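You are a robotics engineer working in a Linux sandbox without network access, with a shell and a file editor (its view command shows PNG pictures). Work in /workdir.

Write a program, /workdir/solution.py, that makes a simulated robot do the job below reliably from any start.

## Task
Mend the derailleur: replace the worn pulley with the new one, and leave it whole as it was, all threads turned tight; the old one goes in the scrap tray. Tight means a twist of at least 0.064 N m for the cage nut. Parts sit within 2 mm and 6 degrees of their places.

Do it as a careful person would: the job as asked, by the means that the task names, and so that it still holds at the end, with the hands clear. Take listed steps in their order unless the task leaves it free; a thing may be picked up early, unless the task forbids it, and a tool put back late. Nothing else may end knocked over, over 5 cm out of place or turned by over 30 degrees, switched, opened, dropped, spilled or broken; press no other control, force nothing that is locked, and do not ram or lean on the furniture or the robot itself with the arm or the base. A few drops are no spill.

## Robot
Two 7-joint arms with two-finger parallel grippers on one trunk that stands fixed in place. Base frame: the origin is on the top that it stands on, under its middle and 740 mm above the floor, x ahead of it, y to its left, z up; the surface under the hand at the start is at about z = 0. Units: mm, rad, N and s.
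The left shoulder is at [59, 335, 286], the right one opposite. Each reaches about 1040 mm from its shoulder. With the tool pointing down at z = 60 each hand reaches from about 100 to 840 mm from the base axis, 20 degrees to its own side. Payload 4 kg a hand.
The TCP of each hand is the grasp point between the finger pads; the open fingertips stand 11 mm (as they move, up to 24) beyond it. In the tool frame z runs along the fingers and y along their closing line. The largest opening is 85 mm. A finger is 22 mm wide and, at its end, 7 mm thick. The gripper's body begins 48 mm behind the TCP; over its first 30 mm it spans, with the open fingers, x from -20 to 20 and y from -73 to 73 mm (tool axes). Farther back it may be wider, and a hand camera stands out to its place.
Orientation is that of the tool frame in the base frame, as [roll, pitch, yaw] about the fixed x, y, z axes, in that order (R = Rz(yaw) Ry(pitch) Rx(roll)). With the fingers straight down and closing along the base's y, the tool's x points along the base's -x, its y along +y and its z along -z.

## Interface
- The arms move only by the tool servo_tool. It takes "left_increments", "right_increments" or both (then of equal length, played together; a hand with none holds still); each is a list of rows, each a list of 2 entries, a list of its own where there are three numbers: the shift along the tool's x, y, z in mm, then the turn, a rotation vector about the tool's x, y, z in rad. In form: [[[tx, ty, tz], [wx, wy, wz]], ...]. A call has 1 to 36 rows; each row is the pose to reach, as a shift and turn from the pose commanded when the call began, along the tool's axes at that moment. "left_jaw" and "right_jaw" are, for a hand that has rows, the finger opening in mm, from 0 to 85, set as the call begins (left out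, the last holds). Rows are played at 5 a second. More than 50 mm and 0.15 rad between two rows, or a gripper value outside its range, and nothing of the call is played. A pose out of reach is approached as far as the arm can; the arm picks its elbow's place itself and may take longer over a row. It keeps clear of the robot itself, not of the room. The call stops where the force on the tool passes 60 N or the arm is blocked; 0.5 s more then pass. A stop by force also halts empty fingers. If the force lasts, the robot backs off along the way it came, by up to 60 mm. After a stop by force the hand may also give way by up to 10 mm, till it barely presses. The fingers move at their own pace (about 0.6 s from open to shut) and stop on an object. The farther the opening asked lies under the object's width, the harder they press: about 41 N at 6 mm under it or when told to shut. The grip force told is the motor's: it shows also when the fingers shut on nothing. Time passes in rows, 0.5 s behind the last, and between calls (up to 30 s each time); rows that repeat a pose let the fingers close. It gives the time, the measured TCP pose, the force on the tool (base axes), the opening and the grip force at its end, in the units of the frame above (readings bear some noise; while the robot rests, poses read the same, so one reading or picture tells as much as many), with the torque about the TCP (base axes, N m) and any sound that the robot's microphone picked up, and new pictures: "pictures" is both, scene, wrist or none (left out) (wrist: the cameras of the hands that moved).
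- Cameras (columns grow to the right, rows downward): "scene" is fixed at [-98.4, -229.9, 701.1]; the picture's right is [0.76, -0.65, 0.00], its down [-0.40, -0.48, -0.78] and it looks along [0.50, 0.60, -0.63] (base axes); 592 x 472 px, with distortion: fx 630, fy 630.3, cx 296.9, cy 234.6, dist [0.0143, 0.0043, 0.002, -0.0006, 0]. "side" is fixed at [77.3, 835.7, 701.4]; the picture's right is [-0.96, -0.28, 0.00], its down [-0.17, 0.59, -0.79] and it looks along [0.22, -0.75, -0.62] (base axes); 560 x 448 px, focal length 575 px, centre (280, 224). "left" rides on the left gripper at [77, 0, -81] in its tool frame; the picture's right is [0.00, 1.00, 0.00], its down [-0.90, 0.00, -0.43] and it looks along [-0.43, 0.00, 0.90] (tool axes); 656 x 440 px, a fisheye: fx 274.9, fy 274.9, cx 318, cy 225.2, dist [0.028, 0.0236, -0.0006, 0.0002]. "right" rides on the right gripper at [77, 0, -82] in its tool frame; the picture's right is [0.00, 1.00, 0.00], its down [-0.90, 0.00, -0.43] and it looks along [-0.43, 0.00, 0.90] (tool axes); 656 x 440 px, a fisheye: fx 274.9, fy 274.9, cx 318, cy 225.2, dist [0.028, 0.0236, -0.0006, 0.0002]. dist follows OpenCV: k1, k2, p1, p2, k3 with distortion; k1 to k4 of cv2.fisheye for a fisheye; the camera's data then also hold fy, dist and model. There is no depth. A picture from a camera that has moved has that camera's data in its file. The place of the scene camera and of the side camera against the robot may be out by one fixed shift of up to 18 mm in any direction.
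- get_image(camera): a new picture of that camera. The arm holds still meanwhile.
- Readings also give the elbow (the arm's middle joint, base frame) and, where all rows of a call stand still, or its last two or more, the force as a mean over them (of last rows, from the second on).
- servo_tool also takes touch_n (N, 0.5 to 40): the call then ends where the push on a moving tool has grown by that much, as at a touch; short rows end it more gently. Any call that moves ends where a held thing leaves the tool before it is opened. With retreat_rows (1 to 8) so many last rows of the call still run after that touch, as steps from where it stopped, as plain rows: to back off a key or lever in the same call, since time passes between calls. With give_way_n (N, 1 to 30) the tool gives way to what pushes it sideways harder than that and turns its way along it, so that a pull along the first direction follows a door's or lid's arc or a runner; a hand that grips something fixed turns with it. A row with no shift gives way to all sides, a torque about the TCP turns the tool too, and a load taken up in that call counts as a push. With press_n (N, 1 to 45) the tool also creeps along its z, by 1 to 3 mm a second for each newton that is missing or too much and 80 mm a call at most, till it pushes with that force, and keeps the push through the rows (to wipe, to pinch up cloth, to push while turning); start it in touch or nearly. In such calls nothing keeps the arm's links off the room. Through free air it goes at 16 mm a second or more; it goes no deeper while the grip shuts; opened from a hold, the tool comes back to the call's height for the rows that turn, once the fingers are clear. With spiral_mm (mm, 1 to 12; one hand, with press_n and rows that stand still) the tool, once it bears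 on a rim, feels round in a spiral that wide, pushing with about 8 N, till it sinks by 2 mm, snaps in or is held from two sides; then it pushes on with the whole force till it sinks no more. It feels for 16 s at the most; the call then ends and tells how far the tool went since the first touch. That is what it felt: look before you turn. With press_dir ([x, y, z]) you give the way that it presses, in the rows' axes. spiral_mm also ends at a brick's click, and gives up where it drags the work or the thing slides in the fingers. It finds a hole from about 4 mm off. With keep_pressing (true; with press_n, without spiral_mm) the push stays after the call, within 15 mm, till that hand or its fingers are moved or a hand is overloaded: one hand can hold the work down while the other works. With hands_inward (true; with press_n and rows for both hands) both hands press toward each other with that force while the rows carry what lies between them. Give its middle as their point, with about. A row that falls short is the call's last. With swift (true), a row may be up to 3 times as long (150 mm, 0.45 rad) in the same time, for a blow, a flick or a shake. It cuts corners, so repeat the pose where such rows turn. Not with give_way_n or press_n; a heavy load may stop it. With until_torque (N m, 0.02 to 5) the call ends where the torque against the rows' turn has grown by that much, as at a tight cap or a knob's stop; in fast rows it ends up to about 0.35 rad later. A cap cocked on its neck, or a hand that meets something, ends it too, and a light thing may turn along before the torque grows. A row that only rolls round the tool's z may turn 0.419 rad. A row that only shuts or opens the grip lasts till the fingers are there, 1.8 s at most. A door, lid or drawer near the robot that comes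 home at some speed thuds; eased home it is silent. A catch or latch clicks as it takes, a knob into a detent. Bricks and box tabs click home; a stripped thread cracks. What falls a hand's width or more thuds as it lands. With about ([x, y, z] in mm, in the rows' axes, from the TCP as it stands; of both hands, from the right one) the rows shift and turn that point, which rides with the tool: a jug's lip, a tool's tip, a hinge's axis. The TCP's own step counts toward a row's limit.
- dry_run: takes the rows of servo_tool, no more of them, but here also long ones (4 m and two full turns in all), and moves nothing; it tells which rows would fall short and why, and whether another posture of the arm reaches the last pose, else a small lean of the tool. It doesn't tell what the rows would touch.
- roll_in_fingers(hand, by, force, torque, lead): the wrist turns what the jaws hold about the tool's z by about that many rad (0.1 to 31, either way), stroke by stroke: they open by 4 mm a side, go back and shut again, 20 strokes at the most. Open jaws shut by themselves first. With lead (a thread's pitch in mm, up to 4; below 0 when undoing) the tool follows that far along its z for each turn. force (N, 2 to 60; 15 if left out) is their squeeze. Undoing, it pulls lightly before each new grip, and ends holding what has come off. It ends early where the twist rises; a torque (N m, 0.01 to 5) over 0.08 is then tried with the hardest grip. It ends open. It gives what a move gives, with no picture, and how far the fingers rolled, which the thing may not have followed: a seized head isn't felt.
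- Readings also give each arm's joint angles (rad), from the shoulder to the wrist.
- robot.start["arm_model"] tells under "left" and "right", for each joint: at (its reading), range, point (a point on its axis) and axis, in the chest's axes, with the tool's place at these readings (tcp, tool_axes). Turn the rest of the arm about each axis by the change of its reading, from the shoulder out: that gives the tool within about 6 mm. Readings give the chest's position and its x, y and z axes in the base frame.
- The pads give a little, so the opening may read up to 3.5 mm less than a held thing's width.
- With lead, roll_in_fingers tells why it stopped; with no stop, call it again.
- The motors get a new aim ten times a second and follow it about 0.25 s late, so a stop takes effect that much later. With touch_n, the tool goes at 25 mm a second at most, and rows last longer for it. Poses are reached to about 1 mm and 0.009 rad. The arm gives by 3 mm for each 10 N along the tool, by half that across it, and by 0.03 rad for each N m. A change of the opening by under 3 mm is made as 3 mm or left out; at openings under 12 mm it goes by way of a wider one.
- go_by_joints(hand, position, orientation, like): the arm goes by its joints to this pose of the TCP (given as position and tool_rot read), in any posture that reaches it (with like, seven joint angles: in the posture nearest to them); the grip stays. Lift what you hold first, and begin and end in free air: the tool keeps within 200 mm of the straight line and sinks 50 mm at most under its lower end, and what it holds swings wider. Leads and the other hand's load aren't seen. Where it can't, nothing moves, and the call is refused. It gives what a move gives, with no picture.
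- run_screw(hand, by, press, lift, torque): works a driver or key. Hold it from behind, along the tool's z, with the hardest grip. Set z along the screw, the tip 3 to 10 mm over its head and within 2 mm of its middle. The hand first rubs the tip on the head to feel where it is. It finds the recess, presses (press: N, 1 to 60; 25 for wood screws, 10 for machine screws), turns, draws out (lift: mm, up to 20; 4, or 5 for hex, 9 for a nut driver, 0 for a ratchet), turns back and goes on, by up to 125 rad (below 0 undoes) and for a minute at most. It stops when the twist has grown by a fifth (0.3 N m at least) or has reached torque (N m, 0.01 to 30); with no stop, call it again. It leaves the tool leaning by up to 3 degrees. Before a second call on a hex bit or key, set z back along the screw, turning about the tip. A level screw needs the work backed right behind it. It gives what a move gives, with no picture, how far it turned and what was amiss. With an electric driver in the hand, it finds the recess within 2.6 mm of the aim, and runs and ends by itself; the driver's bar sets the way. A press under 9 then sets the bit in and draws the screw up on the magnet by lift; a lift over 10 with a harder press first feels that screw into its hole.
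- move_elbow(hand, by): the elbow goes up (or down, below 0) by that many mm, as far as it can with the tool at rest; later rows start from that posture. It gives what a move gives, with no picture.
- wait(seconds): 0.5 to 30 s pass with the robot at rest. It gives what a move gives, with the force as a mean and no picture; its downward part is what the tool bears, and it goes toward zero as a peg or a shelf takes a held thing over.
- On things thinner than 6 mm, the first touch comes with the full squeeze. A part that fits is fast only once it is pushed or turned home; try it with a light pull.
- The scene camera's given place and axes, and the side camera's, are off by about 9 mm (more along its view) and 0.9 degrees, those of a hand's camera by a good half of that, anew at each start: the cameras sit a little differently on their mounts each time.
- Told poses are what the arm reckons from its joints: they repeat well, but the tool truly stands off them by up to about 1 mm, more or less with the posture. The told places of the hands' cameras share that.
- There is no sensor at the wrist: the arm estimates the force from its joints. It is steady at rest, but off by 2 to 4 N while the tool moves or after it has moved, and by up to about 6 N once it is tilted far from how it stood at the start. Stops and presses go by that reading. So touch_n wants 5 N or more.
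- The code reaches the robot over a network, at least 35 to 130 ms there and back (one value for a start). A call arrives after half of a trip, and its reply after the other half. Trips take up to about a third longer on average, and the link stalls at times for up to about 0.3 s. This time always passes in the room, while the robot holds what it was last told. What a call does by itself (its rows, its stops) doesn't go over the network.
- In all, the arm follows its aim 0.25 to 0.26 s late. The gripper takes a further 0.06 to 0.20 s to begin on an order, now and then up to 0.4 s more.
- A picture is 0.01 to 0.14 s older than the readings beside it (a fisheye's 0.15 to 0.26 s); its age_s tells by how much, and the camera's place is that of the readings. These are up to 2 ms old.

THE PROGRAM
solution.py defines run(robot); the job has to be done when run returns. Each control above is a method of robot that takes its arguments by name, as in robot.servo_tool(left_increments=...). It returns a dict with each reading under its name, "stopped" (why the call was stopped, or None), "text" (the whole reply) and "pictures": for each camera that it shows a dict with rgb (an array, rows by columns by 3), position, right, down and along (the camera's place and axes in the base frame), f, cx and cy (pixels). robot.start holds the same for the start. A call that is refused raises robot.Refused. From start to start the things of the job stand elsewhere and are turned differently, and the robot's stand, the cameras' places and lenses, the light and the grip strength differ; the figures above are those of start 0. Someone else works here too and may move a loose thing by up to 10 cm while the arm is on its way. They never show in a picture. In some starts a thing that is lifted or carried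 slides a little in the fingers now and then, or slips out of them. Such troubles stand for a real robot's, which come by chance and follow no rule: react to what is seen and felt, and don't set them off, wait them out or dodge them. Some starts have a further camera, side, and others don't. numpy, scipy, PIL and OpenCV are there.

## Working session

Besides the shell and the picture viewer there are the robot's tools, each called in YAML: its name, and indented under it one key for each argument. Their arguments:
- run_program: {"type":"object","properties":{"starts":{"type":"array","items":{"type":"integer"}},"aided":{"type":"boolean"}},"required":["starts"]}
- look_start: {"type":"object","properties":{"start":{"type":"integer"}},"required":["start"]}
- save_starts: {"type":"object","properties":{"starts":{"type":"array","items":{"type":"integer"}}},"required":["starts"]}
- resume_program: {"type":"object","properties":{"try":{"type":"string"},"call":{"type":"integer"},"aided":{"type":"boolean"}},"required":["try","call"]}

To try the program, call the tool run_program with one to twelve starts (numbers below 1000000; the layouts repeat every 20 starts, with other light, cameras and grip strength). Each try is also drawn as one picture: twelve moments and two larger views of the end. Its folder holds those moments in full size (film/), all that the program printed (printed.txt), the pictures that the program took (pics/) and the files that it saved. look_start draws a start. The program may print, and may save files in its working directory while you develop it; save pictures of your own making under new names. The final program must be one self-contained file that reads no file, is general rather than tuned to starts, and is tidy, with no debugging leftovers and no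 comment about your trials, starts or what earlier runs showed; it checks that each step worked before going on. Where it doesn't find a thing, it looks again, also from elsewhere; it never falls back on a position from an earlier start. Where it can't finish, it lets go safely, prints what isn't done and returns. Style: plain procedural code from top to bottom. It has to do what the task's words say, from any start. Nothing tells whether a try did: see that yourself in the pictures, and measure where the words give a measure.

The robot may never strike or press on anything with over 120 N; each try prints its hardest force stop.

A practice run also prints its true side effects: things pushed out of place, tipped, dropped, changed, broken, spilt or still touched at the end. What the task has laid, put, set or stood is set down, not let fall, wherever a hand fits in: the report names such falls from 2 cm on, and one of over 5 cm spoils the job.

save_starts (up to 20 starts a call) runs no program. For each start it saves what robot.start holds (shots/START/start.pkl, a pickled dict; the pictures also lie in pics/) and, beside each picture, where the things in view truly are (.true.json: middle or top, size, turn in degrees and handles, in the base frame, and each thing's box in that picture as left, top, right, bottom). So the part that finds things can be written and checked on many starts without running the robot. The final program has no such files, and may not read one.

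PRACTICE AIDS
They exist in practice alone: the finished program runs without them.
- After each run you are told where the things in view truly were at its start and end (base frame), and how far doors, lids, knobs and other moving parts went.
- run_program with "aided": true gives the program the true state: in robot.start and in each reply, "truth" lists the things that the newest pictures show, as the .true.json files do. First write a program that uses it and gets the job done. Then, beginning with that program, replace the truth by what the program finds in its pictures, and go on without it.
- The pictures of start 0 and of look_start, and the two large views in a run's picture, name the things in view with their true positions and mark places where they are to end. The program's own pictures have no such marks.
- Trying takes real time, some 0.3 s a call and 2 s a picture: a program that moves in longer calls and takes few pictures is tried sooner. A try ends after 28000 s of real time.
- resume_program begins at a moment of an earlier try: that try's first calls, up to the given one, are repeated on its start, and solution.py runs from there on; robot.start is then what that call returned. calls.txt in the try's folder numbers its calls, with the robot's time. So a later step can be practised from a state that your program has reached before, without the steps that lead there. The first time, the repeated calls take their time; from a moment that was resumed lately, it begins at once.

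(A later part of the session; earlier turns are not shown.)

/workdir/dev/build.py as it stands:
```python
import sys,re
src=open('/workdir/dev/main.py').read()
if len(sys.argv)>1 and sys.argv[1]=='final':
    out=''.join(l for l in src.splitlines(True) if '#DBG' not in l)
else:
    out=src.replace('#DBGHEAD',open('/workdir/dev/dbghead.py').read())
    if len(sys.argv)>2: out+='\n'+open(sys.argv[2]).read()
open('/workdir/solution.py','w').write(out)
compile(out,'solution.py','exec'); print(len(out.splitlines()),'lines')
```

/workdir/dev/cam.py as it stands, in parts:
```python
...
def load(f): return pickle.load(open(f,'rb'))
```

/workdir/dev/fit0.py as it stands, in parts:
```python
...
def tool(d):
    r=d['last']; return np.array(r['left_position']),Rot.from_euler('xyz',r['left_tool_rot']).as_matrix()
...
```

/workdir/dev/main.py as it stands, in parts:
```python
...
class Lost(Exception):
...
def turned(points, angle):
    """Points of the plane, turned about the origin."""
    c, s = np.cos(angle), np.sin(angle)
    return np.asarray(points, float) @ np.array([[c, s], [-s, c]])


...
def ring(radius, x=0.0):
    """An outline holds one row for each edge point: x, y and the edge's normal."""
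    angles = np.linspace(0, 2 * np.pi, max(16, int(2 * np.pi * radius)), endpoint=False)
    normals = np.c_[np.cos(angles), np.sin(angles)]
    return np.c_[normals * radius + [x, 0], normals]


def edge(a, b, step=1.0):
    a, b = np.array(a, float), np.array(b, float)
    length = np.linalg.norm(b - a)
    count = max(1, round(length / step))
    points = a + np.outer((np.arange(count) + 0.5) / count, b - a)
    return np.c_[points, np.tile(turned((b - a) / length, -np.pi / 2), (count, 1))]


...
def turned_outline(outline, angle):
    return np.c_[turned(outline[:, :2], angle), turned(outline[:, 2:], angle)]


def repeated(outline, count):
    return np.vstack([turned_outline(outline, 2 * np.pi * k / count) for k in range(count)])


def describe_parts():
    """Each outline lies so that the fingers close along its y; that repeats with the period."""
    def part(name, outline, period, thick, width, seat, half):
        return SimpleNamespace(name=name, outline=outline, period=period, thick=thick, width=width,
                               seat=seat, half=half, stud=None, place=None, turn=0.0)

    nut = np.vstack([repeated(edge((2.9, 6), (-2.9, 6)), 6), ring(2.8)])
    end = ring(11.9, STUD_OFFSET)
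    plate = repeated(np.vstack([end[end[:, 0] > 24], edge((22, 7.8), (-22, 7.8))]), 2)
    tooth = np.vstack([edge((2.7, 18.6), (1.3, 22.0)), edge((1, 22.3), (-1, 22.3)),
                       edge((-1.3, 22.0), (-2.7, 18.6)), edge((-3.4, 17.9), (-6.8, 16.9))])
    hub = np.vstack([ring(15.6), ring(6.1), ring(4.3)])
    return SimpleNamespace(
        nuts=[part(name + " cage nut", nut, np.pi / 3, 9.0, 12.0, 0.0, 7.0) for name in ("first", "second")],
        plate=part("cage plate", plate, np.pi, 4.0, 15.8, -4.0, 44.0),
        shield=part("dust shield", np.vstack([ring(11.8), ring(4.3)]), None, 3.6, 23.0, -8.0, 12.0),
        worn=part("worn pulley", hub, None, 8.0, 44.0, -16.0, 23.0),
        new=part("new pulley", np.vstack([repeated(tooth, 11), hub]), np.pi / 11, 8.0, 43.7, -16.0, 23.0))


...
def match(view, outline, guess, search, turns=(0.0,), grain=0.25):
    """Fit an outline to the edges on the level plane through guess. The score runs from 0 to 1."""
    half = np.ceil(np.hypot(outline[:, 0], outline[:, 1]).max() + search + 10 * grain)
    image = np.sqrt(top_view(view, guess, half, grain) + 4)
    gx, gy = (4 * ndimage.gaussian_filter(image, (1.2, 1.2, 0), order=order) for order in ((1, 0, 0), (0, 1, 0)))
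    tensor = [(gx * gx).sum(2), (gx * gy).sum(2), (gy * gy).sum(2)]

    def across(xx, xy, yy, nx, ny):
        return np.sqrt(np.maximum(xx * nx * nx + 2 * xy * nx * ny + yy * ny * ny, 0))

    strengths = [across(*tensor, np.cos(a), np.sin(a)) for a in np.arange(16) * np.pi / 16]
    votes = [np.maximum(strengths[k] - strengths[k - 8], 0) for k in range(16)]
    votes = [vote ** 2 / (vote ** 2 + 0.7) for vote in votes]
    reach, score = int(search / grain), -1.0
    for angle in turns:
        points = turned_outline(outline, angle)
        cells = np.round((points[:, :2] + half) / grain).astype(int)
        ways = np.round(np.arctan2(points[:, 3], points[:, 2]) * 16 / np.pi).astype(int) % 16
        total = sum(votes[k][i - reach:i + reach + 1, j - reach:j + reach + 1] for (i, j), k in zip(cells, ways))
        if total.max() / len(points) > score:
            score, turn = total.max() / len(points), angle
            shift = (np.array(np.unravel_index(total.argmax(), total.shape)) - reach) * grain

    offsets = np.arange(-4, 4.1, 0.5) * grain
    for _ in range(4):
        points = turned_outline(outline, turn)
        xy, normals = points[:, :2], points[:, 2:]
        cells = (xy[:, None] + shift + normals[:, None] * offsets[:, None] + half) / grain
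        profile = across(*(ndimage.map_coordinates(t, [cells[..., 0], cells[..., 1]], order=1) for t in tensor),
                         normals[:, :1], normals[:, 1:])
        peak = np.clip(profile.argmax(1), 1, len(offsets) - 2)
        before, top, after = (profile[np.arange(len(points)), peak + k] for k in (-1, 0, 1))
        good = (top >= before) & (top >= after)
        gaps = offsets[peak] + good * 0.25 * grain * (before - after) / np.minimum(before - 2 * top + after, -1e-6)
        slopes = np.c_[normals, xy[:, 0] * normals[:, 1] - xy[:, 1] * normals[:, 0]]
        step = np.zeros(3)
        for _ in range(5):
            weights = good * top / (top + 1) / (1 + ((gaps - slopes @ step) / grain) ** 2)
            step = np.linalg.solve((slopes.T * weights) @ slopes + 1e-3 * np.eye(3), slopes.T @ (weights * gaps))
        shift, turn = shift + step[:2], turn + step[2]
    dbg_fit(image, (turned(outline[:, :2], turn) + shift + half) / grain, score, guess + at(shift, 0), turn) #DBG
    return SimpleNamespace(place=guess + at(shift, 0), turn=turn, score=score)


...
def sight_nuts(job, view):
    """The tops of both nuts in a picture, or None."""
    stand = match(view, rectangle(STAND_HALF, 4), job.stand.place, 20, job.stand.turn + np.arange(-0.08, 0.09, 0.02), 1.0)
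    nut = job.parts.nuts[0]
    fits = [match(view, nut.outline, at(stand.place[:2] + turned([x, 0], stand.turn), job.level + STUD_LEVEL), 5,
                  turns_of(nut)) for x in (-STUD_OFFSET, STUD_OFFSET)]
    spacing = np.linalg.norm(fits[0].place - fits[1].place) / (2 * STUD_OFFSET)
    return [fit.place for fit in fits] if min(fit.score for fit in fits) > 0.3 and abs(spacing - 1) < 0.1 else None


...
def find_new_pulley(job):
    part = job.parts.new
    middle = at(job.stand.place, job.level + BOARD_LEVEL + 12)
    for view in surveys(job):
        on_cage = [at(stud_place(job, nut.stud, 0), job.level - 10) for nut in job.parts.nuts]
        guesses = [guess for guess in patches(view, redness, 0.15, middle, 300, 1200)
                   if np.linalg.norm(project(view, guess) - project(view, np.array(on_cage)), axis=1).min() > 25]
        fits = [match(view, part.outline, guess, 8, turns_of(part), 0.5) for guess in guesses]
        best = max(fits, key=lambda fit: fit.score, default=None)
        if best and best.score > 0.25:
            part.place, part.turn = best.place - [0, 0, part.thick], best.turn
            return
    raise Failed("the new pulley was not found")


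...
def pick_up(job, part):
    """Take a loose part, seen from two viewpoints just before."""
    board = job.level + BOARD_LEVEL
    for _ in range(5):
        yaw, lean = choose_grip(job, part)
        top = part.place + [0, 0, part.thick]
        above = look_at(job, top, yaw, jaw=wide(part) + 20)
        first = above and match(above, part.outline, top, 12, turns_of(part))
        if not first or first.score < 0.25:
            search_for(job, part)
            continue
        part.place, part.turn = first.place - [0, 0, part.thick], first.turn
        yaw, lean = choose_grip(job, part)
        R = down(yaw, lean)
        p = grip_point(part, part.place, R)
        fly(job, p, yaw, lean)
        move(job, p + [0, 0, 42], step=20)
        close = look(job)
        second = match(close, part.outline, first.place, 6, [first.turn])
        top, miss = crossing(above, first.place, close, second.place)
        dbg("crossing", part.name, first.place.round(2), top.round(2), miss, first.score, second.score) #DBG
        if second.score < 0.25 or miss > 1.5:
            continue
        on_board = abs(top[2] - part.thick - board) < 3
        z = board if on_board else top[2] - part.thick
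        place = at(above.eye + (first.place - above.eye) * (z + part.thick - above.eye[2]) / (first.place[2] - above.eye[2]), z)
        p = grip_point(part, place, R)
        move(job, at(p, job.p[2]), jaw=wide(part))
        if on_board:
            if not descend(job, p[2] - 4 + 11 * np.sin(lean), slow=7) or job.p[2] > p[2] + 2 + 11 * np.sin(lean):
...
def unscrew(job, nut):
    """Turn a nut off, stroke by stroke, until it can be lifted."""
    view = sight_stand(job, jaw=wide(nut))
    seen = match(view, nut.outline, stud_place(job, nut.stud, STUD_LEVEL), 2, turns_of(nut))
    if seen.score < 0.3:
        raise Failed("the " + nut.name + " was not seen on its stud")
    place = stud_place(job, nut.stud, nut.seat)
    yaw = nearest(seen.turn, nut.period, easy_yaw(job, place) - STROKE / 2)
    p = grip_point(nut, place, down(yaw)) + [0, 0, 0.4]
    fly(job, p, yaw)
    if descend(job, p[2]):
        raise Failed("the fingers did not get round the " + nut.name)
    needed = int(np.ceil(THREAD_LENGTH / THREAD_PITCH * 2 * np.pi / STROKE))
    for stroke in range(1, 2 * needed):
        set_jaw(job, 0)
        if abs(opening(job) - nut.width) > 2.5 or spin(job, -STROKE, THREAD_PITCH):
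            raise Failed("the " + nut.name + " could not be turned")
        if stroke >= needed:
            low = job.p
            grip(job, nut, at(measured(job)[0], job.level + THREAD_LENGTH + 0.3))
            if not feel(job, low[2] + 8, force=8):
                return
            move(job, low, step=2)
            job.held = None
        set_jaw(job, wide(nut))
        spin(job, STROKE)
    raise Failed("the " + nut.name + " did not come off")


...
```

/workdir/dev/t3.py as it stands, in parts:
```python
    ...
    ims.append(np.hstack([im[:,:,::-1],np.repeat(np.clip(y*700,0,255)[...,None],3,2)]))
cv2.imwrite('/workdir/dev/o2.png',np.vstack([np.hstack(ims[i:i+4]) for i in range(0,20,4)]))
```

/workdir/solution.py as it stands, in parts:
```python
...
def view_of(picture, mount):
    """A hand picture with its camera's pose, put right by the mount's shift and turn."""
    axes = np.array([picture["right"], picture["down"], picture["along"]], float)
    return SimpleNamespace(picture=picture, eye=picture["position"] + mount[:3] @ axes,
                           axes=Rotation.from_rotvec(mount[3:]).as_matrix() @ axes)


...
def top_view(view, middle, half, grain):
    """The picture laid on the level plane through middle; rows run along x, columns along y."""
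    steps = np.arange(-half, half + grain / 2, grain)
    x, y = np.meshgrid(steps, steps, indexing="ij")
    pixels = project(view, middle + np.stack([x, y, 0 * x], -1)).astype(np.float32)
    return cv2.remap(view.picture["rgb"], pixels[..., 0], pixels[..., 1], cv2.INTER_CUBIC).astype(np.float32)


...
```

View /workdir/dev/o1.png

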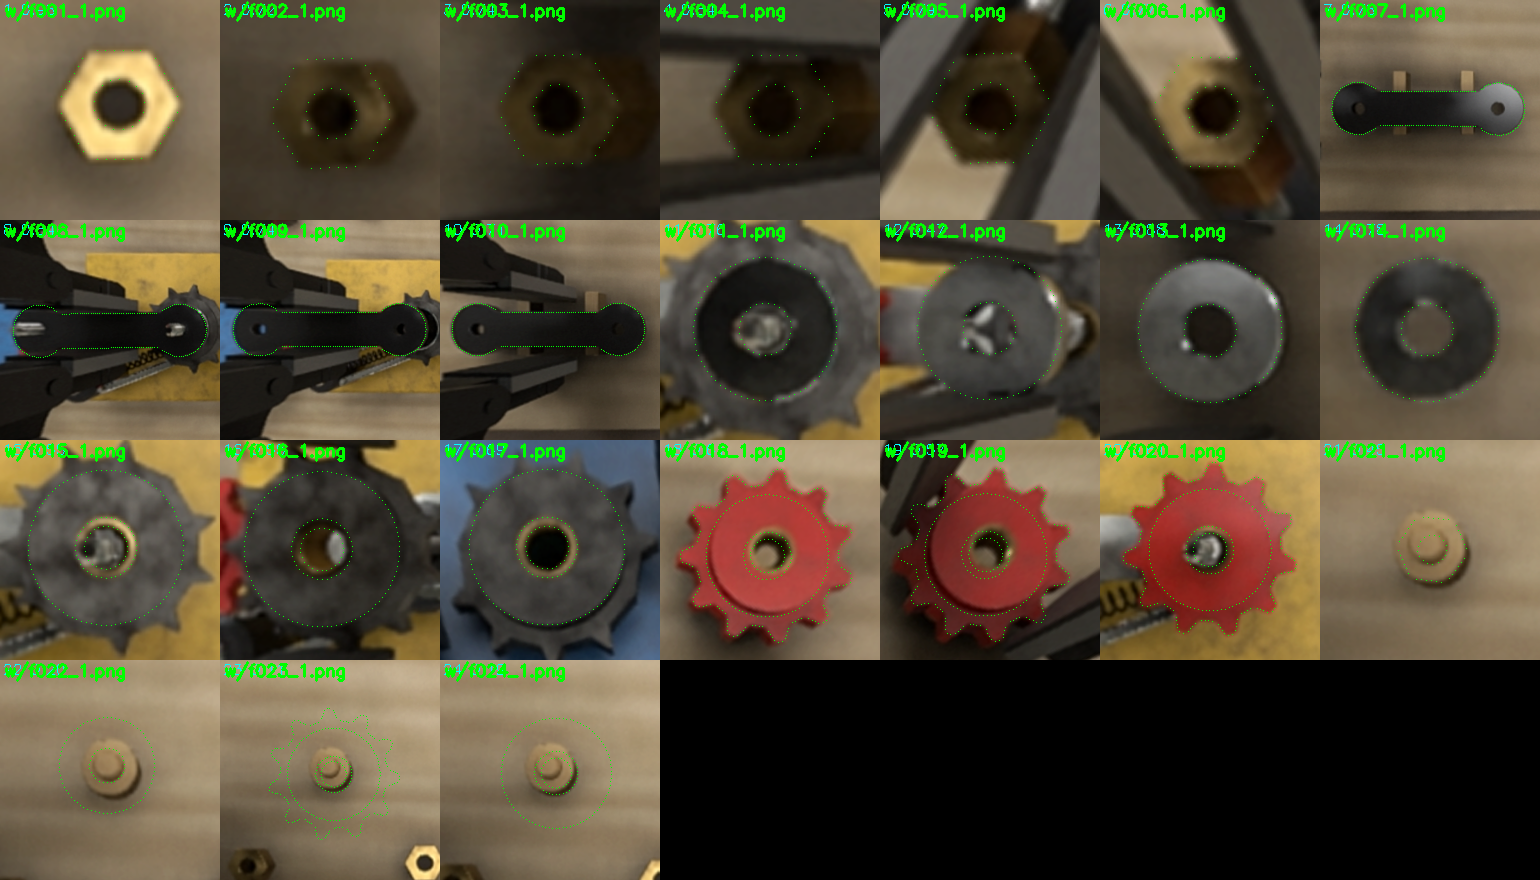

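```bash
cd /workdir; python3 - <<'E'
s=open('dev/main.py').read()
def rep(a,b,n=1):
    global s
    assert s.count(a)>=1,a
    s=s.replace(a,b)
rep('''    """An outline holds one row for each edge point: x, y and the edge's normal."""
''','''    """An outline holds a row for each edge point: x, y, the outward normal, and two depths (see sunk)."""
''')
rep("return np.c_[normals * radius + [x, 0], normals]","return np.c_[normals * radius + [x, 0], normals, 0 * normals]")
rep("return np.c_[points, np.tile(turned((b - a) / length, -np.pi / 2), (count, 1))]\n",'''return np.c_[points, np.tile(turned((b - a) / length, -np.pi / 2), (count, 1)), 0 * points]


def sunk(outline, upper, lower):
    """A wall between two depths under the top: its lower edge is the one seen where it faces the camera."""
    return outline + [0, 0, 0, 0, upper, lower]
''')
rep("return np.c_[turned(outline[:, :2], angle), turned(outline[:, 2:], angle)]","return np.c_[turned(outline[:, :2], angle), turned(outline[:, 2:4], angle), outline[:, 4:]]")
rep('''    def part(name, outline, period, thick, width, seat, half):
        return SimpleNamespace(name=name, outline=outline, period=period, thick=thick, width=width,
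                               seat=seat, half=half, stud=None, place=None, turn=0.0)''','''    def part(name, outline, least, period, thick, width, seat, half):
        return SimpleNamespace(name=name, outline=outline, least=least, period=period, thick=thick, width=width,
                               seat=seat, half=half, stud=None, place=None, turn=0.0)''')
rep("plate = repeated(np.vstack([end[end[:, 0] > 24], edge((22, 7.8), (-22, 7.8))]), 2)","plate = sunk(repeated(np.vstack([end[end[:, 0] > 24], edge((22, 7.8), (-22, 7.8))]), 2), 0, 4)")
rep('''" cage nut", nut, np.pi''','''" cage nut", nut, 0.55, np.pi''')
rep('''"cage plate", plate, np.pi''','''"cage plate", plate, 0.45, np.pi''')
rep('''np.vstack([ring(11.8), ring(4.3)]), None''','''np.vstack([sunk(ring(11.8), 0.3, 2.5), ring(4.3)]), 0.4, None''')
rep('''"worn pulley", hub, None''','''"worn pulley", hub, 0.35, None''')
rep('''np.vstack([repeated(tooth, 11), hub]), np.pi / 11''','''np.vstack([sunk(repeated(tooth, 11), 1.7, 6.3), hub]), 0.35, np.pi / 11''')
rep("half = np.ceil(np.hypot(outline[:, 0], outline[:, 1]).max() + search + 10 * grain)","half = np.ceil(np.hypot(outline[:, 0], outline[:, 1]).max() + 2 * outline[:, 5].max() + search + 10 * grain)")
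rep('''    strengths = [across''','''    def as_seen(angle):
        points = turned_outline(outline, angle)
        slant = (view.eye[:2] - guess[:2] - points[:, :2]) / (view.eye[2] - guess[2])
        depth = np.where((slant * points[:, 2:4]).sum(1) > 0, points[:, 5], points[:, 4])
        return points[:, :2] + np.clip(slant, -2, 2) * depth[:, None], points[:, 2:4]

    strengths = [across''')
rep('''        points = turned_outline(outline, angle)
        cells = np.round((points[:, :2] + half) / grain).astype(int)
        ways = np.round(np.arctan2(points[:, 3], points[:, 2]) * 16 / np.pi).astype(int) % 16''','''        xy, normals = as_seen(angle)
        cells = np.round((xy + half) / grain).astype(int)
        ways = np.round(np.arctan2(normals[:, 1], normals[:, 0]) * 16 / np.pi).astype(int) % 16''')
rep("len(points) > score:","len(xy) > score:")
rep("score, turn = total.max() / len(points), angle","score, turn = total.max() / len(xy), angle")
rep('''        points = turned_outline(outline, turn)
        xy, normals = points[:, :2], points[:, 2:]
''','''        xy, normals = as_seen(turn)
''')
rep("np.arange(len(points))","np.arange(len(xy))")
rep("(turned(outline[:, :2], turn) + shift + half)","(as_seen(turn)[0] + shift + half)")
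rep("min(fit.score for fit in fits) > 0.3","min(fit.score for fit in fits) > nut.least")
rep("best.score > 0.25","best.score > part.least")
rep("first.score < 0.25","first.score < part.least")
rep("second.score < 0.25","second.score < 0.8 * part.least")
rep("if seen.score < 0.3:","if seen.score < nut.least:")
open('dev/main.py','w').write(s)
E
python3 dev/build.py; python3 dev/t4.py
```

```text
906 lines
008_start0/p6 first cage nut   fit 1 1 <module>/M/match [286.41 452.02  18.5 ] 0.529 score 0.98
008_start0/p6 first cage nut   fit 2 1 <module>/M/match [287.38 392.17  18.5 ] 0.563 score 0.72
008_start0/n4A first cage nut   fit 3 1 <module>/M/match [286.94 452.01  18.5 ] 0.528 score 0.74
008_start0/n3A first cage nut   fit 4 1 <module>/M/match [287.03 451.54  26.5 ] 0.525 score 0.64
008_start0/n2B first cage nut   fit 5 1 <module>/M/match [313.8  268.08 120.5 ] 0.548 score 0.79
010_start0/a8 first cage nut   fit 6 1 <module>/M/match [314.23 332.42 115.5 ] 0.503 score 0.77
008_start0/p5 cage plate   fit 7 1 <module>/M/match [391.48 450.17  22.  ] 1.568 score 0.76
008_start0/p1 cage plate   fit 8 1 <module>/M/match [314.51 299.05  93.6 ] 1.576 score 0.66
008_start0/p2 cage plate   fit 9 1 <module>/M/match [313.89 299.85 112.6 ] 1.573 score 0.74
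008_start0/p4 cage plate   fit 10 1 <module>/M/match [391.84 450.09  22.  ] 1.572 score 0.69
008_start0/s0 dust shield   fit 11 1 <module>/M/match [313.88 331.5   89.3 ] -1.598 score 0.75
009_start0/s3 dust shield   fit 12 1 <module>/M/match [313.07 331.86 111.  ] -0.859 score 0.51
009_start0/s5 dust shield   fit 13 1 <module>/M/match [352.13 394.53  13.  ] 0.195 score 0.82
009_start0/s6 dust shield   fit 14 1 <module>/M/match [352.06 394.43  13.  ] 2.991 score 0.79
009_start0/w0 worn pulley   fit 15 1 <module>/M/match [313.54 331.21  85.6 ] 0.000 score 0.55
009_start0/w1 worn pulley   fit 16 1 <module>/M/match [313.85 330.4  114.6 ] -0.000 score 0.55
009_start0/w3 worn pulley   fit 17 1 <module>/M/match [324.47 141.43  21.  ] 0.000 score 0.69
009_start0/q0 new pulley   fit 18 1 <module>/M/match [204.22 180.54  25.  ] 0.287 score 0.61
009_start0/q1 new pulley   fit 19 1 <module>/M/match [203.54 180.51  25.  ] 0.283 score 0.65
010_start0/a0 new pulley   fit 20 1 <module>/M/match [314.02 331.68  85.6 ] 0.382 score 0.61
008_start0/p6 first cage nut   fit 21 1 <module>/M/match [254.92 420.46  18.5 ] 0.409 score 0.45
008_start0/p6 dust shield   fit 22 1 <module>/M/match [253.73 419.38  18.5 ] -0.437 score 0.21
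008_start0/p6 new pulley   fit 23 1 <module>/M/match [256.24 421.64  18.5 ] -0.015 score 0.10
008_start0/p6 worn pulley   fit 24 1 <module>/M/match [255.9  421.82  18.5 ] 0.000 score 0.19
True
(np.float64(-2.5), np.float64(0.2))
```

run_program:
  starts: [1]
  aided: true

```text
start 1: the program ran to its end; ended at 396 s after 246 calls; force stops 0; side effects: none; picture: runs/013_start1/film.png
truly, at the start (base frame, mm): dust shield middle [365.0, 82.0, 77.0], turned -90.0 degrees; dust shield middle [365.0, 82.0, 88.0], turned -90.0 degrees; pulley middle [255.0, -70.0, 21.0], turned -90.0 degrees; dust shield middle [365.0, 18.0, 88.0], turned -90.0 degrees; pulley middle [365.0, 18.0, 82.0], turned -90.0 degrees; outer cage plate middle [365.0, 50.0, 92.0], turned -90.0 degrees; cage nut middle [365.0, 82.0, 98.0], turned -90.0 degrees; cage nut middle [365.0, 18.0, 98.0], turned -90.0 degrees; worn pulley middle [365.0, 82.0, 82.0], turned -90.0 degrees; scrap tray top [375.0, -108.0, 13.0], turned -90.0 degrees; derailleur leaflet middle [618.0, 85.0, 133.0], turned -90.0 degrees; pedal cage frame middle [435.0, -255.0, 65.0], turned -90.0 degrees; scrap tray middle [375.0, -108.0, 22.0], turned -90.0 degrees; outer end plate middle [365.0, -255.0, 20.0], turned -90.0 degrees; tread block middle [440.0, -352.0, 53.0], turned -90.0 degrees; tread block middle [360.0, -352.0, 53.0], turned -90.0 degrees
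truly, at the end (base frame, mm): dust shield middle [365.0, 82.0, 88.0], turned -90.0 degrees; pulley middle [255.0, -71.0, 21.0], turned -90.0 degrees; dust shield middle [365.0, 18.0, 77.0], turned -90.0 degrees; dust shield middle [365.0, 18.0, 88.0], turned -90.0 degrees; pulley middle [365.0, 17.0, 82.0], turned -90.0 degrees; outer cage plate middle [339.0, 194.0, 11.0], turned -91.0 degrees; cage nut middle [279.0, 141.0, 14.0], turned 150.0 degrees; cage nut middle [233.0, 51.0, 14.0], turned 150.0 degrees; worn pulley middle [365.0, 82.0, 82.0], turned -90.0 degrees; scrap tray top [375.0, -108.0, 13.0], turned -90.0 degrees; scrap tray middle [375.0, -108.0, 22.0], turned -90.0 degrees; pedal cage frame middle [435.0, -255.0, 65.0], turned -90.0 degrees; derailleur stand middle [365.0, 45.0, 56.0], turned -90.0 degrees; outer end plate middle [365.0, -255.0, 20.0], turned -90.0 degrees; black dust cap middle [298.0, -255.0, 22.0], turned -90.0 degrees; brass block nut middle [240.0, -225.0, 21.0], turned -90.0 degrees
>.Failed: the dust shield did not come off

PIC 24 dbg_failure/look dust_shield[365, 82, 76]/-90.0/0 dust_shield[365, 82, 87]/-90.0/0 pulley[255, -71, 21]/-90.0/0 dust_shield[365, 18, 88]/-90.0/0 pulley[365, 17, 82]/-90.0/0 outer_cage_plate[339, 194, 11]/-91.0/0 cage_nut[279, 141, 14]/150.0/0 cage_nut[233, 51, 14]/150.0/0 worn_pulley[365, 82, 82]/-90.0/0 scrap_tray[375, -108, 13]/-90.0/None derailleur_stand[365, 45, 56]/-90.0/0 scrap_tray[375, -108, 22]/-90.0/0
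  385.7 rt668 dbg_failure/surveys/look_at/fly/move p[365.1  80.8 146.1] e[0.  0.4 0. ] F[-0.2, -0.8, 1.6] Tz-0.13 w31.9/0.0 left joints allow a turn about the tool's z of: [6.283, -1.92]
  387.1 rt669 dbg_failure/surveys/look_at/fly/move p[364.8  67.  259.6] e[-0.2  0.1  0.5] F[-0.5, 1.1, 0.7] Tz-0.04 w31.9/0.1 left joints allow a turn about the tool's z of: [5.411, -1.92]
  387.9 rt669 dbg_failure/surveys/look_at/fly p[364.9  67.  258.8] e[-0.1  0.1 -0.3] F[-0.8, 1.0, 0.8] Tz-0.07 w31.9/0.1 
PIC 25 dbg_failure/surveys/look_at/look dust_shield[365, 82, 77]/-90.0/0 dust_shield[365, 82, 88]/-90.0/0 pulley[255, -71, 21]/-90.0/0 dust_shield[365, 18, 88]/-90.0/0 pulley[365, 17, 82]/-90.0/0 outer_cage_plate[339, 194, 11]/-91.0/0 cage_nut[279, 141, 14]/150.0/0 cage_nut[233, 51, 14]/150.0/0 worn_pulley[365, 82, 82]/-90.0/0 scrap_tray[375, -108, 13]/-90.0/None derailleur_stand[365, 45, 56]/-90.0/0 scrap_tray[375, -108, 22]/-90.0/0
  391.9 rt672 dbg_failure/surveys/look_at/fly/move p[ 363.7 -103.4  258.6] e[ 0.6 -0.3 -0.5] F[-2.2, 0.8, 0.0] Tz-0.09 w31.9/0.1 left joints allow a turn about the tool's z of: [6.283, -1.222]
  392.7 rt672 dbg_failure/surveys/look_at/fly p[ 363.3 -102.9  258.8] e[ 0.2  0.2 -0.3] F[-2.5, 0.5, -0.3] Tz-0.08 w31.9/0.0 
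PIC 26 dbg_failure/surveys/look_at/look dust_shield[365, 82, 77]/-90.0/0 dust_shield[365, 82, 88]/-90.0/0 pulley[255, -71, 21]/-90.0/0 dust_shield[365, 18, 88]/-90.0/0 pulley[365, 17, 82]/-90.0/0 outer_cage_plate[339, 194, 11]/-91.0/0 cage_nut[279, 141, 14]/150.0/0 cage_nut[233, 51, 14]/150.0/0 worn_pulley[365, 82, 82]/-90.0/0 scrap_tray[375, -108, 13]/-90.0/None scrap_tray[375, -108, 22]/-90.0/0 derailleur_stand[365, 45, 56]/-90.0/0
  394.8 rt674 let_go/set_jaw p[ 363.3 -102.9  258.7] e[ 0.2  0.2 -0.4] F[-2.5, 0.5, -0.3] Tz-0.08 w40.9/0.1 left joints allow a turn about the tool's z of: [6.283, -1.222]
  395.6 rt674 let_go/move p[ 363.3 -102.9  258.7] e[ 0.2  0.2 -0.4] F[-2.4, 0.6, -0.3] Tz-0.08 w40.9/0.1 left joints allow a turn about the tool's z of: [6.283, -1.222]
```

```bash
cd /workdir; cat > dev/lg.sh <<'E'
#!/bin/bash
# lg.sh run [pattern]
sed -e 's/left joints allow a turn about the tool.s z of: \[[^]]*\]//' -e 's/^\(PIC [0-9]* [^ ]*\).*/\1/' /workdir/runs/$1*/printed.txt | grep -E "${2:-.}" | cut -c1-${3:-230}
E
chmod +x dev/lg.sh; dev/lg.sh 013 '^##|fit|PIC' 170; dev/lg.sh 013 'take_off' | tail -32 | head -22
```

```text
   fit 0 1 find_stand/rectangles/match [363.9   48.56  29.  ] 1.567 score 0.79
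   fit 0 2 find_stand/rectangles/match [755.88 231.26  29.  ] 1.295 score 0.69
   fit 0 3 find_stand/rectangles/match [ 754.21 -103.65   29.  ] 2.244 score 0.55
   fit 0 4 find_stand/rectangles/match [ 730.21 -274.29   29.  ] 2.270 score 0.58
PIC 1 find_stand/look_at/look
   fit 1 1 find_stand/rectangles/match [364.25  48.66  29.  ] 1.567 score 0.82
PIC 2 calibrate/look_at/look
   fit 2 1 calibrate/sight_nuts/match [363.63  49.07  29.  ] -1.577 score 0.82
   fit 2 2 calibrate/sight_nuts/match [364.41  81.81 102.6 ] 0.514 score 0.98
   fit 2 3 calibrate/sight_nuts/match [364.07  17.63 102.6 ] 0.560 score 0.81
PIC 3 calibrate/look_at/look
   fit 3 1 calibrate/sight_nuts/match [365.79  51.01  29.  ] -1.580 score 0.75
   fit 3 2 calibrate/sight_nuts/match [365.6   82.31 102.6 ] 0.486 score 0.70
   fit 3 3 calibrate/sight_nuts/match [365.09  17.82 102.6 ] 0.549 score 0.95
PIC 4 calibrate/look_at/look
   fit 4 1 calibrate/sight_nuts/match [364.    51.21  29.  ] -1.585 score 0.76
   fit 4 2 calibrate/sight_nuts/match [364.85  82.57 102.6 ] 0.523 score 0.91
   fit 4 3 calibrate/sight_nuts/match [364.68  18.02 102.6 ] 0.498 score 0.90
PIC 5 calibrate/look_at/look
   fit 5 1 calibrate/sight_nuts/match [365.32  48.13  29.  ] -1.586 score 0.75
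   fit 5 2 calibrate/sight_nuts/match [365.35  81.63 102.6 ] 0.523 score 0.98
   fit 5 3 calibrate/sight_nuts/match [364.9   17.35 102.6 ] 0.536 score 0.68
PIC 6 calibrate/look_at/look
   fit 6 1 calibrate/sight_nuts/match [364.63  48.68  29.  ] -1.583 score 0.77
   fit 6 2 calibrate/sight_nuts/match [364.8   81.82 102.6 ] 0.518 score 0.93
   fit 6 3 calibrate/sight_nuts/match [364.38  17.47 102.6 ] 0.554 score 0.65
## calibrated 94.06364791498325 [  0.27   -0.482   1.01    0.     -0.002   0.002 365.081  81.651 364.876  18.036] [-0.  -0.1 -0.1  0.   0.1 -0.  -0.2  0.1  0.3 -0.2 -0.  
PIC 7 calibrate/sight_stand/look_at/look
   fit 7 1 calibrate/sight_stand/match [365.02  48.54  29.46] -1.579 score 0.78
   fit 7 2 calibrate/sight_stand/match [364.96  49.07  29.46] -1.576 score 0.71
## studs [[-32.585  -0.04 ]
PIC 8 surveys/look_at/look
PIC 9 find_tray/surveys/look_at/look
   fit 9 1 find_tray/rectangles/match [ 371.77 -107.46   34.96] 3.118 score 0.94
PIC 10 find_new_pulley/surveys/look_at/look
   fit 10 1 find_new_pulley/match [252.55 -72.11  21.96] 0.296 score 0.44
   fit 10 2 find_new_pulley/match [577.16 -65.86  21.96] 0.096 score 0.21
PIC 11 unscrew/sight_stand/look_at/look
   fit 11 1 unscrew/sight_stand/match [365.13  48.44  29.46] -1.579 score 0.78
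   fit 11 2 unscrew/sight_stand/match [365.01  49.29  29.46] -1.577 score 0.70
   fit 11 3 unscrew/match [365.07  81.42 103.06] 0.572 score 0.93
PIC 12 unscrew/grip/look
   fit 12 1 unscrew/grip/match [365.    81.71 108.36] -1.529 score 0.59
## gripped first cage nut [ 0.02  0.04 24.94] seen [0.2  0.11 9.  ] 0.5876979995446971
PIC 13 park/look
   fit 13 1 park/slide_in_fingers/match [365.15  81.99 108.36] -1.524 score 0.47
## in hand first cage nut [0.15 0.28 0.  ] 0.47325641496332455 0.5876979995446971
## park first cage nut [430.956 145.066   9.964] -1.0001630799785701
PIC 14 park/look
   fit 14 1 park/slide_in_fingers/match [365.15  82.02 108.36] -1.521 score 0.54
## in hand first cage nut [0.16 0.31 0.  ] 0.5397637262101972 0.5876979995446971
## park first cage nut [278.956 141.066   9.964] -1.3001630799785673
PIC 15 unscrew/sight_stand/look_at/look
   fit 15 1 unscrew/sight_stand/match [365.31  48.87  29.46] -1.575 score 0.78
   fit 15 2 unscrew/sight_stand/match [365.15  49.49  29.46] -1.573 score 0.71
   fit 15 3 unscrew/match [365.26  18.02 103.06] 0.507 score 0.64
PIC 16 unscrew/grip/look
   fit 16 1 unscrew/grip/match [365.06  17.59 108.36] -1.749 score 0.56
## gripped second cage nut [ 0.17 -0.02 24.94] seen [0.16 1.29 9.  ] 0.5598117626489761
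PIC 17 park/look
   fit 17 1 park/slide_in_fingers/match [365.29  17.83 108.36] -1.607 score 0.51
## in hand second cage nut [0.22 0.24 0.  ] 0.5061181099187961 0.5598117626489761
## park second cage nut [232.956  49.066   9.964] -0.9995825090133863
PIC 18 take_off/sight_stand/look_at/look
   fit 18 1 take_off/sight_stand/match [364.72  48.75  29.46] -1.581 score 0.78
   fit 18 2 take_off/sight_stand/match [364.62  49.52  29.46] -1.580 score 0.71
PIC 19 take_off/grip/look
   fit 19 1 take_off/grip/match [363.98  49.32  94.06] -1.586 score 0.59
## gripped cage plate [ 0.1   0.28 24.74] seen [-0.66 -0.98  4.  ] 0.5888861976265172
PIC 20 park/look
   fit 20 1 park/slide_in_fingers/match [364.2   49.19  94.06] -1.589 score 0.73
## in hand cage plate [ 0.22 -0.13  0.  ] 0.7348337665004957 0.5888861976265172
## park cage plate [338.956 195.066   9.964] -0.6995858148116056
PIC 21 take_off/sight_stand/look_at/look
   fit 21 1 take_off/sight_stand/match [364.92  48.09  29.46] -1.581 score 0.78
   fit 21 2 take_off/sight_stand/match [364.8   47.86  29.46] -1.581 score 0.71
PIC 22 take_off/sight_stand/look_at/look
   fit 22 1 take_off/sight_stand/match [364.76  48.21  29.46] -1.583 score 0.78
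   fit 22 2 take_off/sight_stand/match [364.64  48.02  29.46] -1.581 score 0.69
PIC 23 take_off/sight_stand/look_at/look
   fit 23 1 take_off/sight_stand/match [364.84  48.1   29.46] -1.582 score 0.78
   fit 23 2 take_off/sight_stand/match [364.76  47.82  29.46] -1.582 score 0.71
PIC 24 dbg_failure/look
PIC 25 dbg_failure/surveys/look_at/look
PIC 26 dbg_failure/surveys/look_at/look
  351.6 rt635 take_off/sight_stand/look_at/fly/move p[338.5 195.2 146.7] e[-0.8  1.2  0.6] F[-1.4, -0.6, 1.5] Tz-0.06 w24.9/0.0 
  353.5 rt636 take_off/sight_stand/look_at/fly/move p[363.8  -1.9 146.4] e[-0.4  0.9  0.3] F[0.7, -1.5, 3.3] Tz-0.04 w31.9/0.0 
  354.4 rt636 take_off/sight_stand/look_at/fly p[363.8  -2.6 146.6] e[-0.4  0.2  0.5] F[1.4, -1.2, 4.0] Tz-0.02 w31.9/0.1 
PIC 21 take_off/sight_stand/look_at/look
   fit 21 1 take_off/sight_stand/match [364.92  48.09  29.46] -1.581 score 0.78
   fit 21 2 take_off/sight_stand/match [364.8   47.86  29.46] -1.581 score 0.71
  356.8 rt638 take_off/fly/move p[364.8  80.4 146.5] e[-0.3 -0.   0.4] F[0.1, 0.2, 2.0] Tz-0.13 w31.9/0.0 
  357.6 rt638 take_off/fly p[365.1  80.3 146.2] e[ 0.  -0.1  0.1] F[0.2, 0.4, 1.7] Tz-0.04 w31.9/0.1 
  359.9 rt639 take_off/descend/feel/move p[365.1  80.9 113.5] e[ 0.   0.5 -0.3] F[-0.6, -0.6, -0.3] Tz-0.03 w31.9/0.0 
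  362.1 rt642 take_off/descend/feel/move p[365.   80.7 107.2] e[-0.1  0.3  0.4] F[0.0, 0.2, 2.2] Tz-0.07 w31.9/0.1 
  363.1 rt644 take_off/sight_stand/look_at/fly/move p[364.8  80.5 145.9] e[-0.3  0.1 -0.2] F[-0.9, 0.0, -0.5] Tz-0.03 w31.9/0.0 
  364.2 rt645 take_off/sight_stand/look_at/fly/move p[364.2  -5.3 146.2] e[-0.1 -0.8  0.1] F[-1.8, 0.5, 0.6] Tz-0.06 w31.9/0.0 
  365.1 rt645 take_off/sight_stand/look_at/fly p[364.3  -4.8 146.6] e[ 0.  -0.3  0.5] F[-1.6, 0.6, 0.6] Tz-0.07 w31.9/0.0 
PIC 22 take_off/sight_stand/look_at/look
   fit 22 1 take_off/sight_stand/match [364.76  48.21  29.46] -1.583 score 0.78
   fit 22 2 take_off/sight_stand/match [364.64  48.02  29.46] -1.581 score 0.69
  367.4 rt647 take_off/fly/move p[364.5  81.2 146. ] e[-0.4  0.6 -0.1] F[-0.6, 1.0, -0.5] Tz-0.02 w31.9/0.2 
  368.2 rt647 take_off/fly p[364.5  80.4 145.5] e[-0.4 -0.2 -0.6] F[-0.5, 1.2, -0.2] Tz0.01 w31.9/0.1 
  370.6 rt648 take_off/descend/feel/move p[364.8  80.4 113.8] e[-0.1 -0.2 -0. ] F[-0.7, 0.3, 1.5] Tz-0.12 w31.9/0.0 
  372.8 rt650 take_off/descend/feel/move p[364.9  80.7 107.4] e[-0.   0.1  0.6] F[-1.0, 0.5, 0.8] Tz-0.12 w31.9/0.0 
  373.8 rt650 take_off/sight_stand/look_at/fly/move p[364.7  80.4 146.6] e[-0.2 -0.2  0.5] F[-0.7, 0.1, 1.3] Tz-0.06 w31.9/0.1 
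  375.1 rt651 take_off/sight_stand/look_at/fly/move p[363.3  -4.4 145.8] e[-0.8 -0.1 -0.3] F[-1.0, -0.8, 0.2] Tz-0.09 w31.9/0.1 
```

```bash
cd /workdir; cat > dev/t5.py <<'E'
import sys,os,json,glob; sys.path.insert(0,'/workdir')
import solution as s, pickle, numpy as np, time, cv2
os.chdir('/tmp/w')
ims=[]
import matplotlib; matplotlib.use('Agg'); import matplotlib.pyplot as plt
fig,ax=plt.subplots(2,2,figsize=(14,7))
for f in ['013_start1/v018','013_start1/v021']:
    d=pickle.load(open('/workdir/runs/'+f+'.pkl','rb')); v=s.view_of(d['pic'],d['mount'])
    im=s.top_view(v,np.array([365,49.,29.46]),80,0.2); ims.append(im[:,:,::-1])
    x=np.arange(-80,80.1,0.2)
    for a,sl in ((ax[0,0],slice(0,130)),(ax[0,1],slice(670,801))): a.plot(x[sl],im[160:260].mean(0)[sl],'-'); a.grid(True)
    for a,sl in ((ax[1,0],slice(80,180)),(ax[1,1],slice(620,720))): a.plot(x[sl],im[:,560:680].mean(1)[sl],'-'); a.grid(True)
plt.savefig('/workdir/dev/o2.png')
cv2.imwrite('/workdir/dev/o1.png',np.hstack(ims).astype(np.uint8))
E
python3 dev/t5.py 2>&1 | tail -3; dev/lg.sh 013 'park|reds|studs' | head -30; grep -A1 studs runs/013*/printed.txt
```

```text
    import matplotlib; matplotlib.use('Agg'); import matplotlib.pyplot as plt
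    ^^^^^^^^^^^^^^^^^
ModuleNotFoundError: No module named 'matplotlib'
## studs [[-32.585  -0.04 ]
  171.6 rt280 park/carry/fly/move p[364.7  82.2 145.6] e[-0.5  0.3 -0.5] F[-1.7, -0.2, 2.6] Tz-0.14 w11.9/38.4 
  173.0 rt281 park/carry/fly/move p[431.  145.8 145.5] e[ 0.   0.8 -0.6] F[0.3, -0.1, 0.6] Tz-0.15 w11.9/38.6 
  173.8 rt282 park/carry/fly p[431.5 145.3 146. ] e[ 0.5  0.3 -0.1] F[-0.9, -0.1, 0.7] Tz-0.15 w11.9/39.1 
PIC 13 park/look
   fit 13 1 park/slide_in_fingers/match [365.15  81.99 108.36] -1.524 score 0.47
  176.3 rt285 park/move p[430.6 145.3  71. ] e[-0.4  0.3  0.1] F[0.0, -0.8, 2.3] Tz0.04 w11.9/39.2 
  178.7 rt287 park/descend/feel/move p[430.8 144.9  38. ] e[-0.2 -0.1 -0.9] F[-1.0, 0.3, 2.3] Tz-0.1 w11.9/39.2 
  180.9 rt291 park/descend/feel/move p[431.2 144.9  33.9] e[ 0.2 -0.1  2. ] F[-2.4, 0.5, 6.4] Tz-0.13 w11.9/38.5 
## park first cage nut [430.956 145.066   9.964] -1.0001630799785701
  182.8 rt294 park/carry/fly/move p[430.8 145.4 146.6] e[-0.2  0.4  0.5] F[0.6, 0.3, 0.7] Tz-0.06 w11.9/39.0 
  184.5 rt296 park/carry/fly/move p[278.4 141.3 145.6] e[-0.6  0.3 -0.5] F[1.2, 0.4, 1.4] Tz-0.07 w11.9/39.3 
  185.3 rt296 park/carry/fly p[279.2 141.1 145.7] e[ 0.2  0.1 -0.4] F[1.0, 0.5, 1.4] Tz-0.06 w11.9/39.0 
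PIC 14 park/look
   fit 14 1 park/slide_in_fingers/match [365.15  82.02 108.36] -1.521 score 0.54
  187.9 rt299 park/move p[278.7 141.8  70.7] e[-0.3  0.8 -0.2] F[-1.2, -0.4, 1.8] Tz-0.07 w11.9/38.8 
  190.2 rt301 park/descend/feel/move p[279.  141.2  39.1] e[0.  0.2 0.2] F[-0.2, -0.6, 1.4] Tz0.06 w11.9/39.3 
  192.7 rt306 park/descend/feel/move p[279.2 140.9  33.6] e[ 0.2 -0.1  1.7] F[0.0, -1.3, 0.9] Tz0.1 w11.9/39.2  | stopped in row 8 (left hand): the force on the tool changed by as much as was asked; the commanded pose now lies on 
## park first cage nut [278.956 141.066   9.964] -1.3001630799785673
  193.8 rt308 park/release/set_jaw p[279.2 140.8  33.6] e[ 0.  -0.1  0. ] F[0.0, -1.4, 0.8] Tz0.1 w21.2/0.0 
  195.2 rt309 park/release/feel/move p[279.  141.2  46.4] e[-0.2  0.3  0.8] F[-0.9, 0.7, 0.3] Tz-0.17 w21.2/0.2 
  303.7 rt570 park/carry/fly/move p[364.9  18.5 145.9] e[-0.3  0.  -0.2] F[0.1, -0.5, 0.0] Tz-0.13 w11.9/38.5 
  306.4 rt573 park/carry/fly/move p[232.8  48.9 146.1] e[-0.2  0.   0. ] F[-1.3, -1.5, 0.4] Tz0.03 w11.9/39.0 
  307.3 rt574 park/carry/fly p[233.2  48.8 145.8] e[ 0.2 -0.1 -0.3] F[-1.6, -0.9, 0.5] Tz0.07 w11.9/39.0 
PIC 17 park/look
   fit 17 1 park/slide_in_fingers/match [365.29  17.83 108.36] -1.607 score 0.51
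  309.9 rt577 park/move p[232.9  49.1  70.8] e[-0.1  0.2 -0.1] F[-0.2, 0.4, 1.4] Tz-0.04 w11.9/39.0 
  312.3 rt579 park/descend/feel/move p[232.8  49.6  38.8] e[-0.2  0.7 -0.1] F[-2.1, 0.8, 0.7] Tz-0.07 w11.9/38.7 
  314.7 rt583 park/descend/feel/move p[232.7  48.9  33.9] e[-0.3  0.   2. ] F[-0.8, 0.3, 0.5] Tz-0.1 w11.9/38.7  | stopped in row 8 (left hand): the force on the tool changed by as much as was asked; the commanded pose now lies on
## park second cage nut [232.956  49.066   9.964] -0.9995825090133863
## studs [[-32.585  -0.04 ]
 [ 31.03    0.077]] [np.float32(-0.022611652), np.float32(0.22222222)]
```

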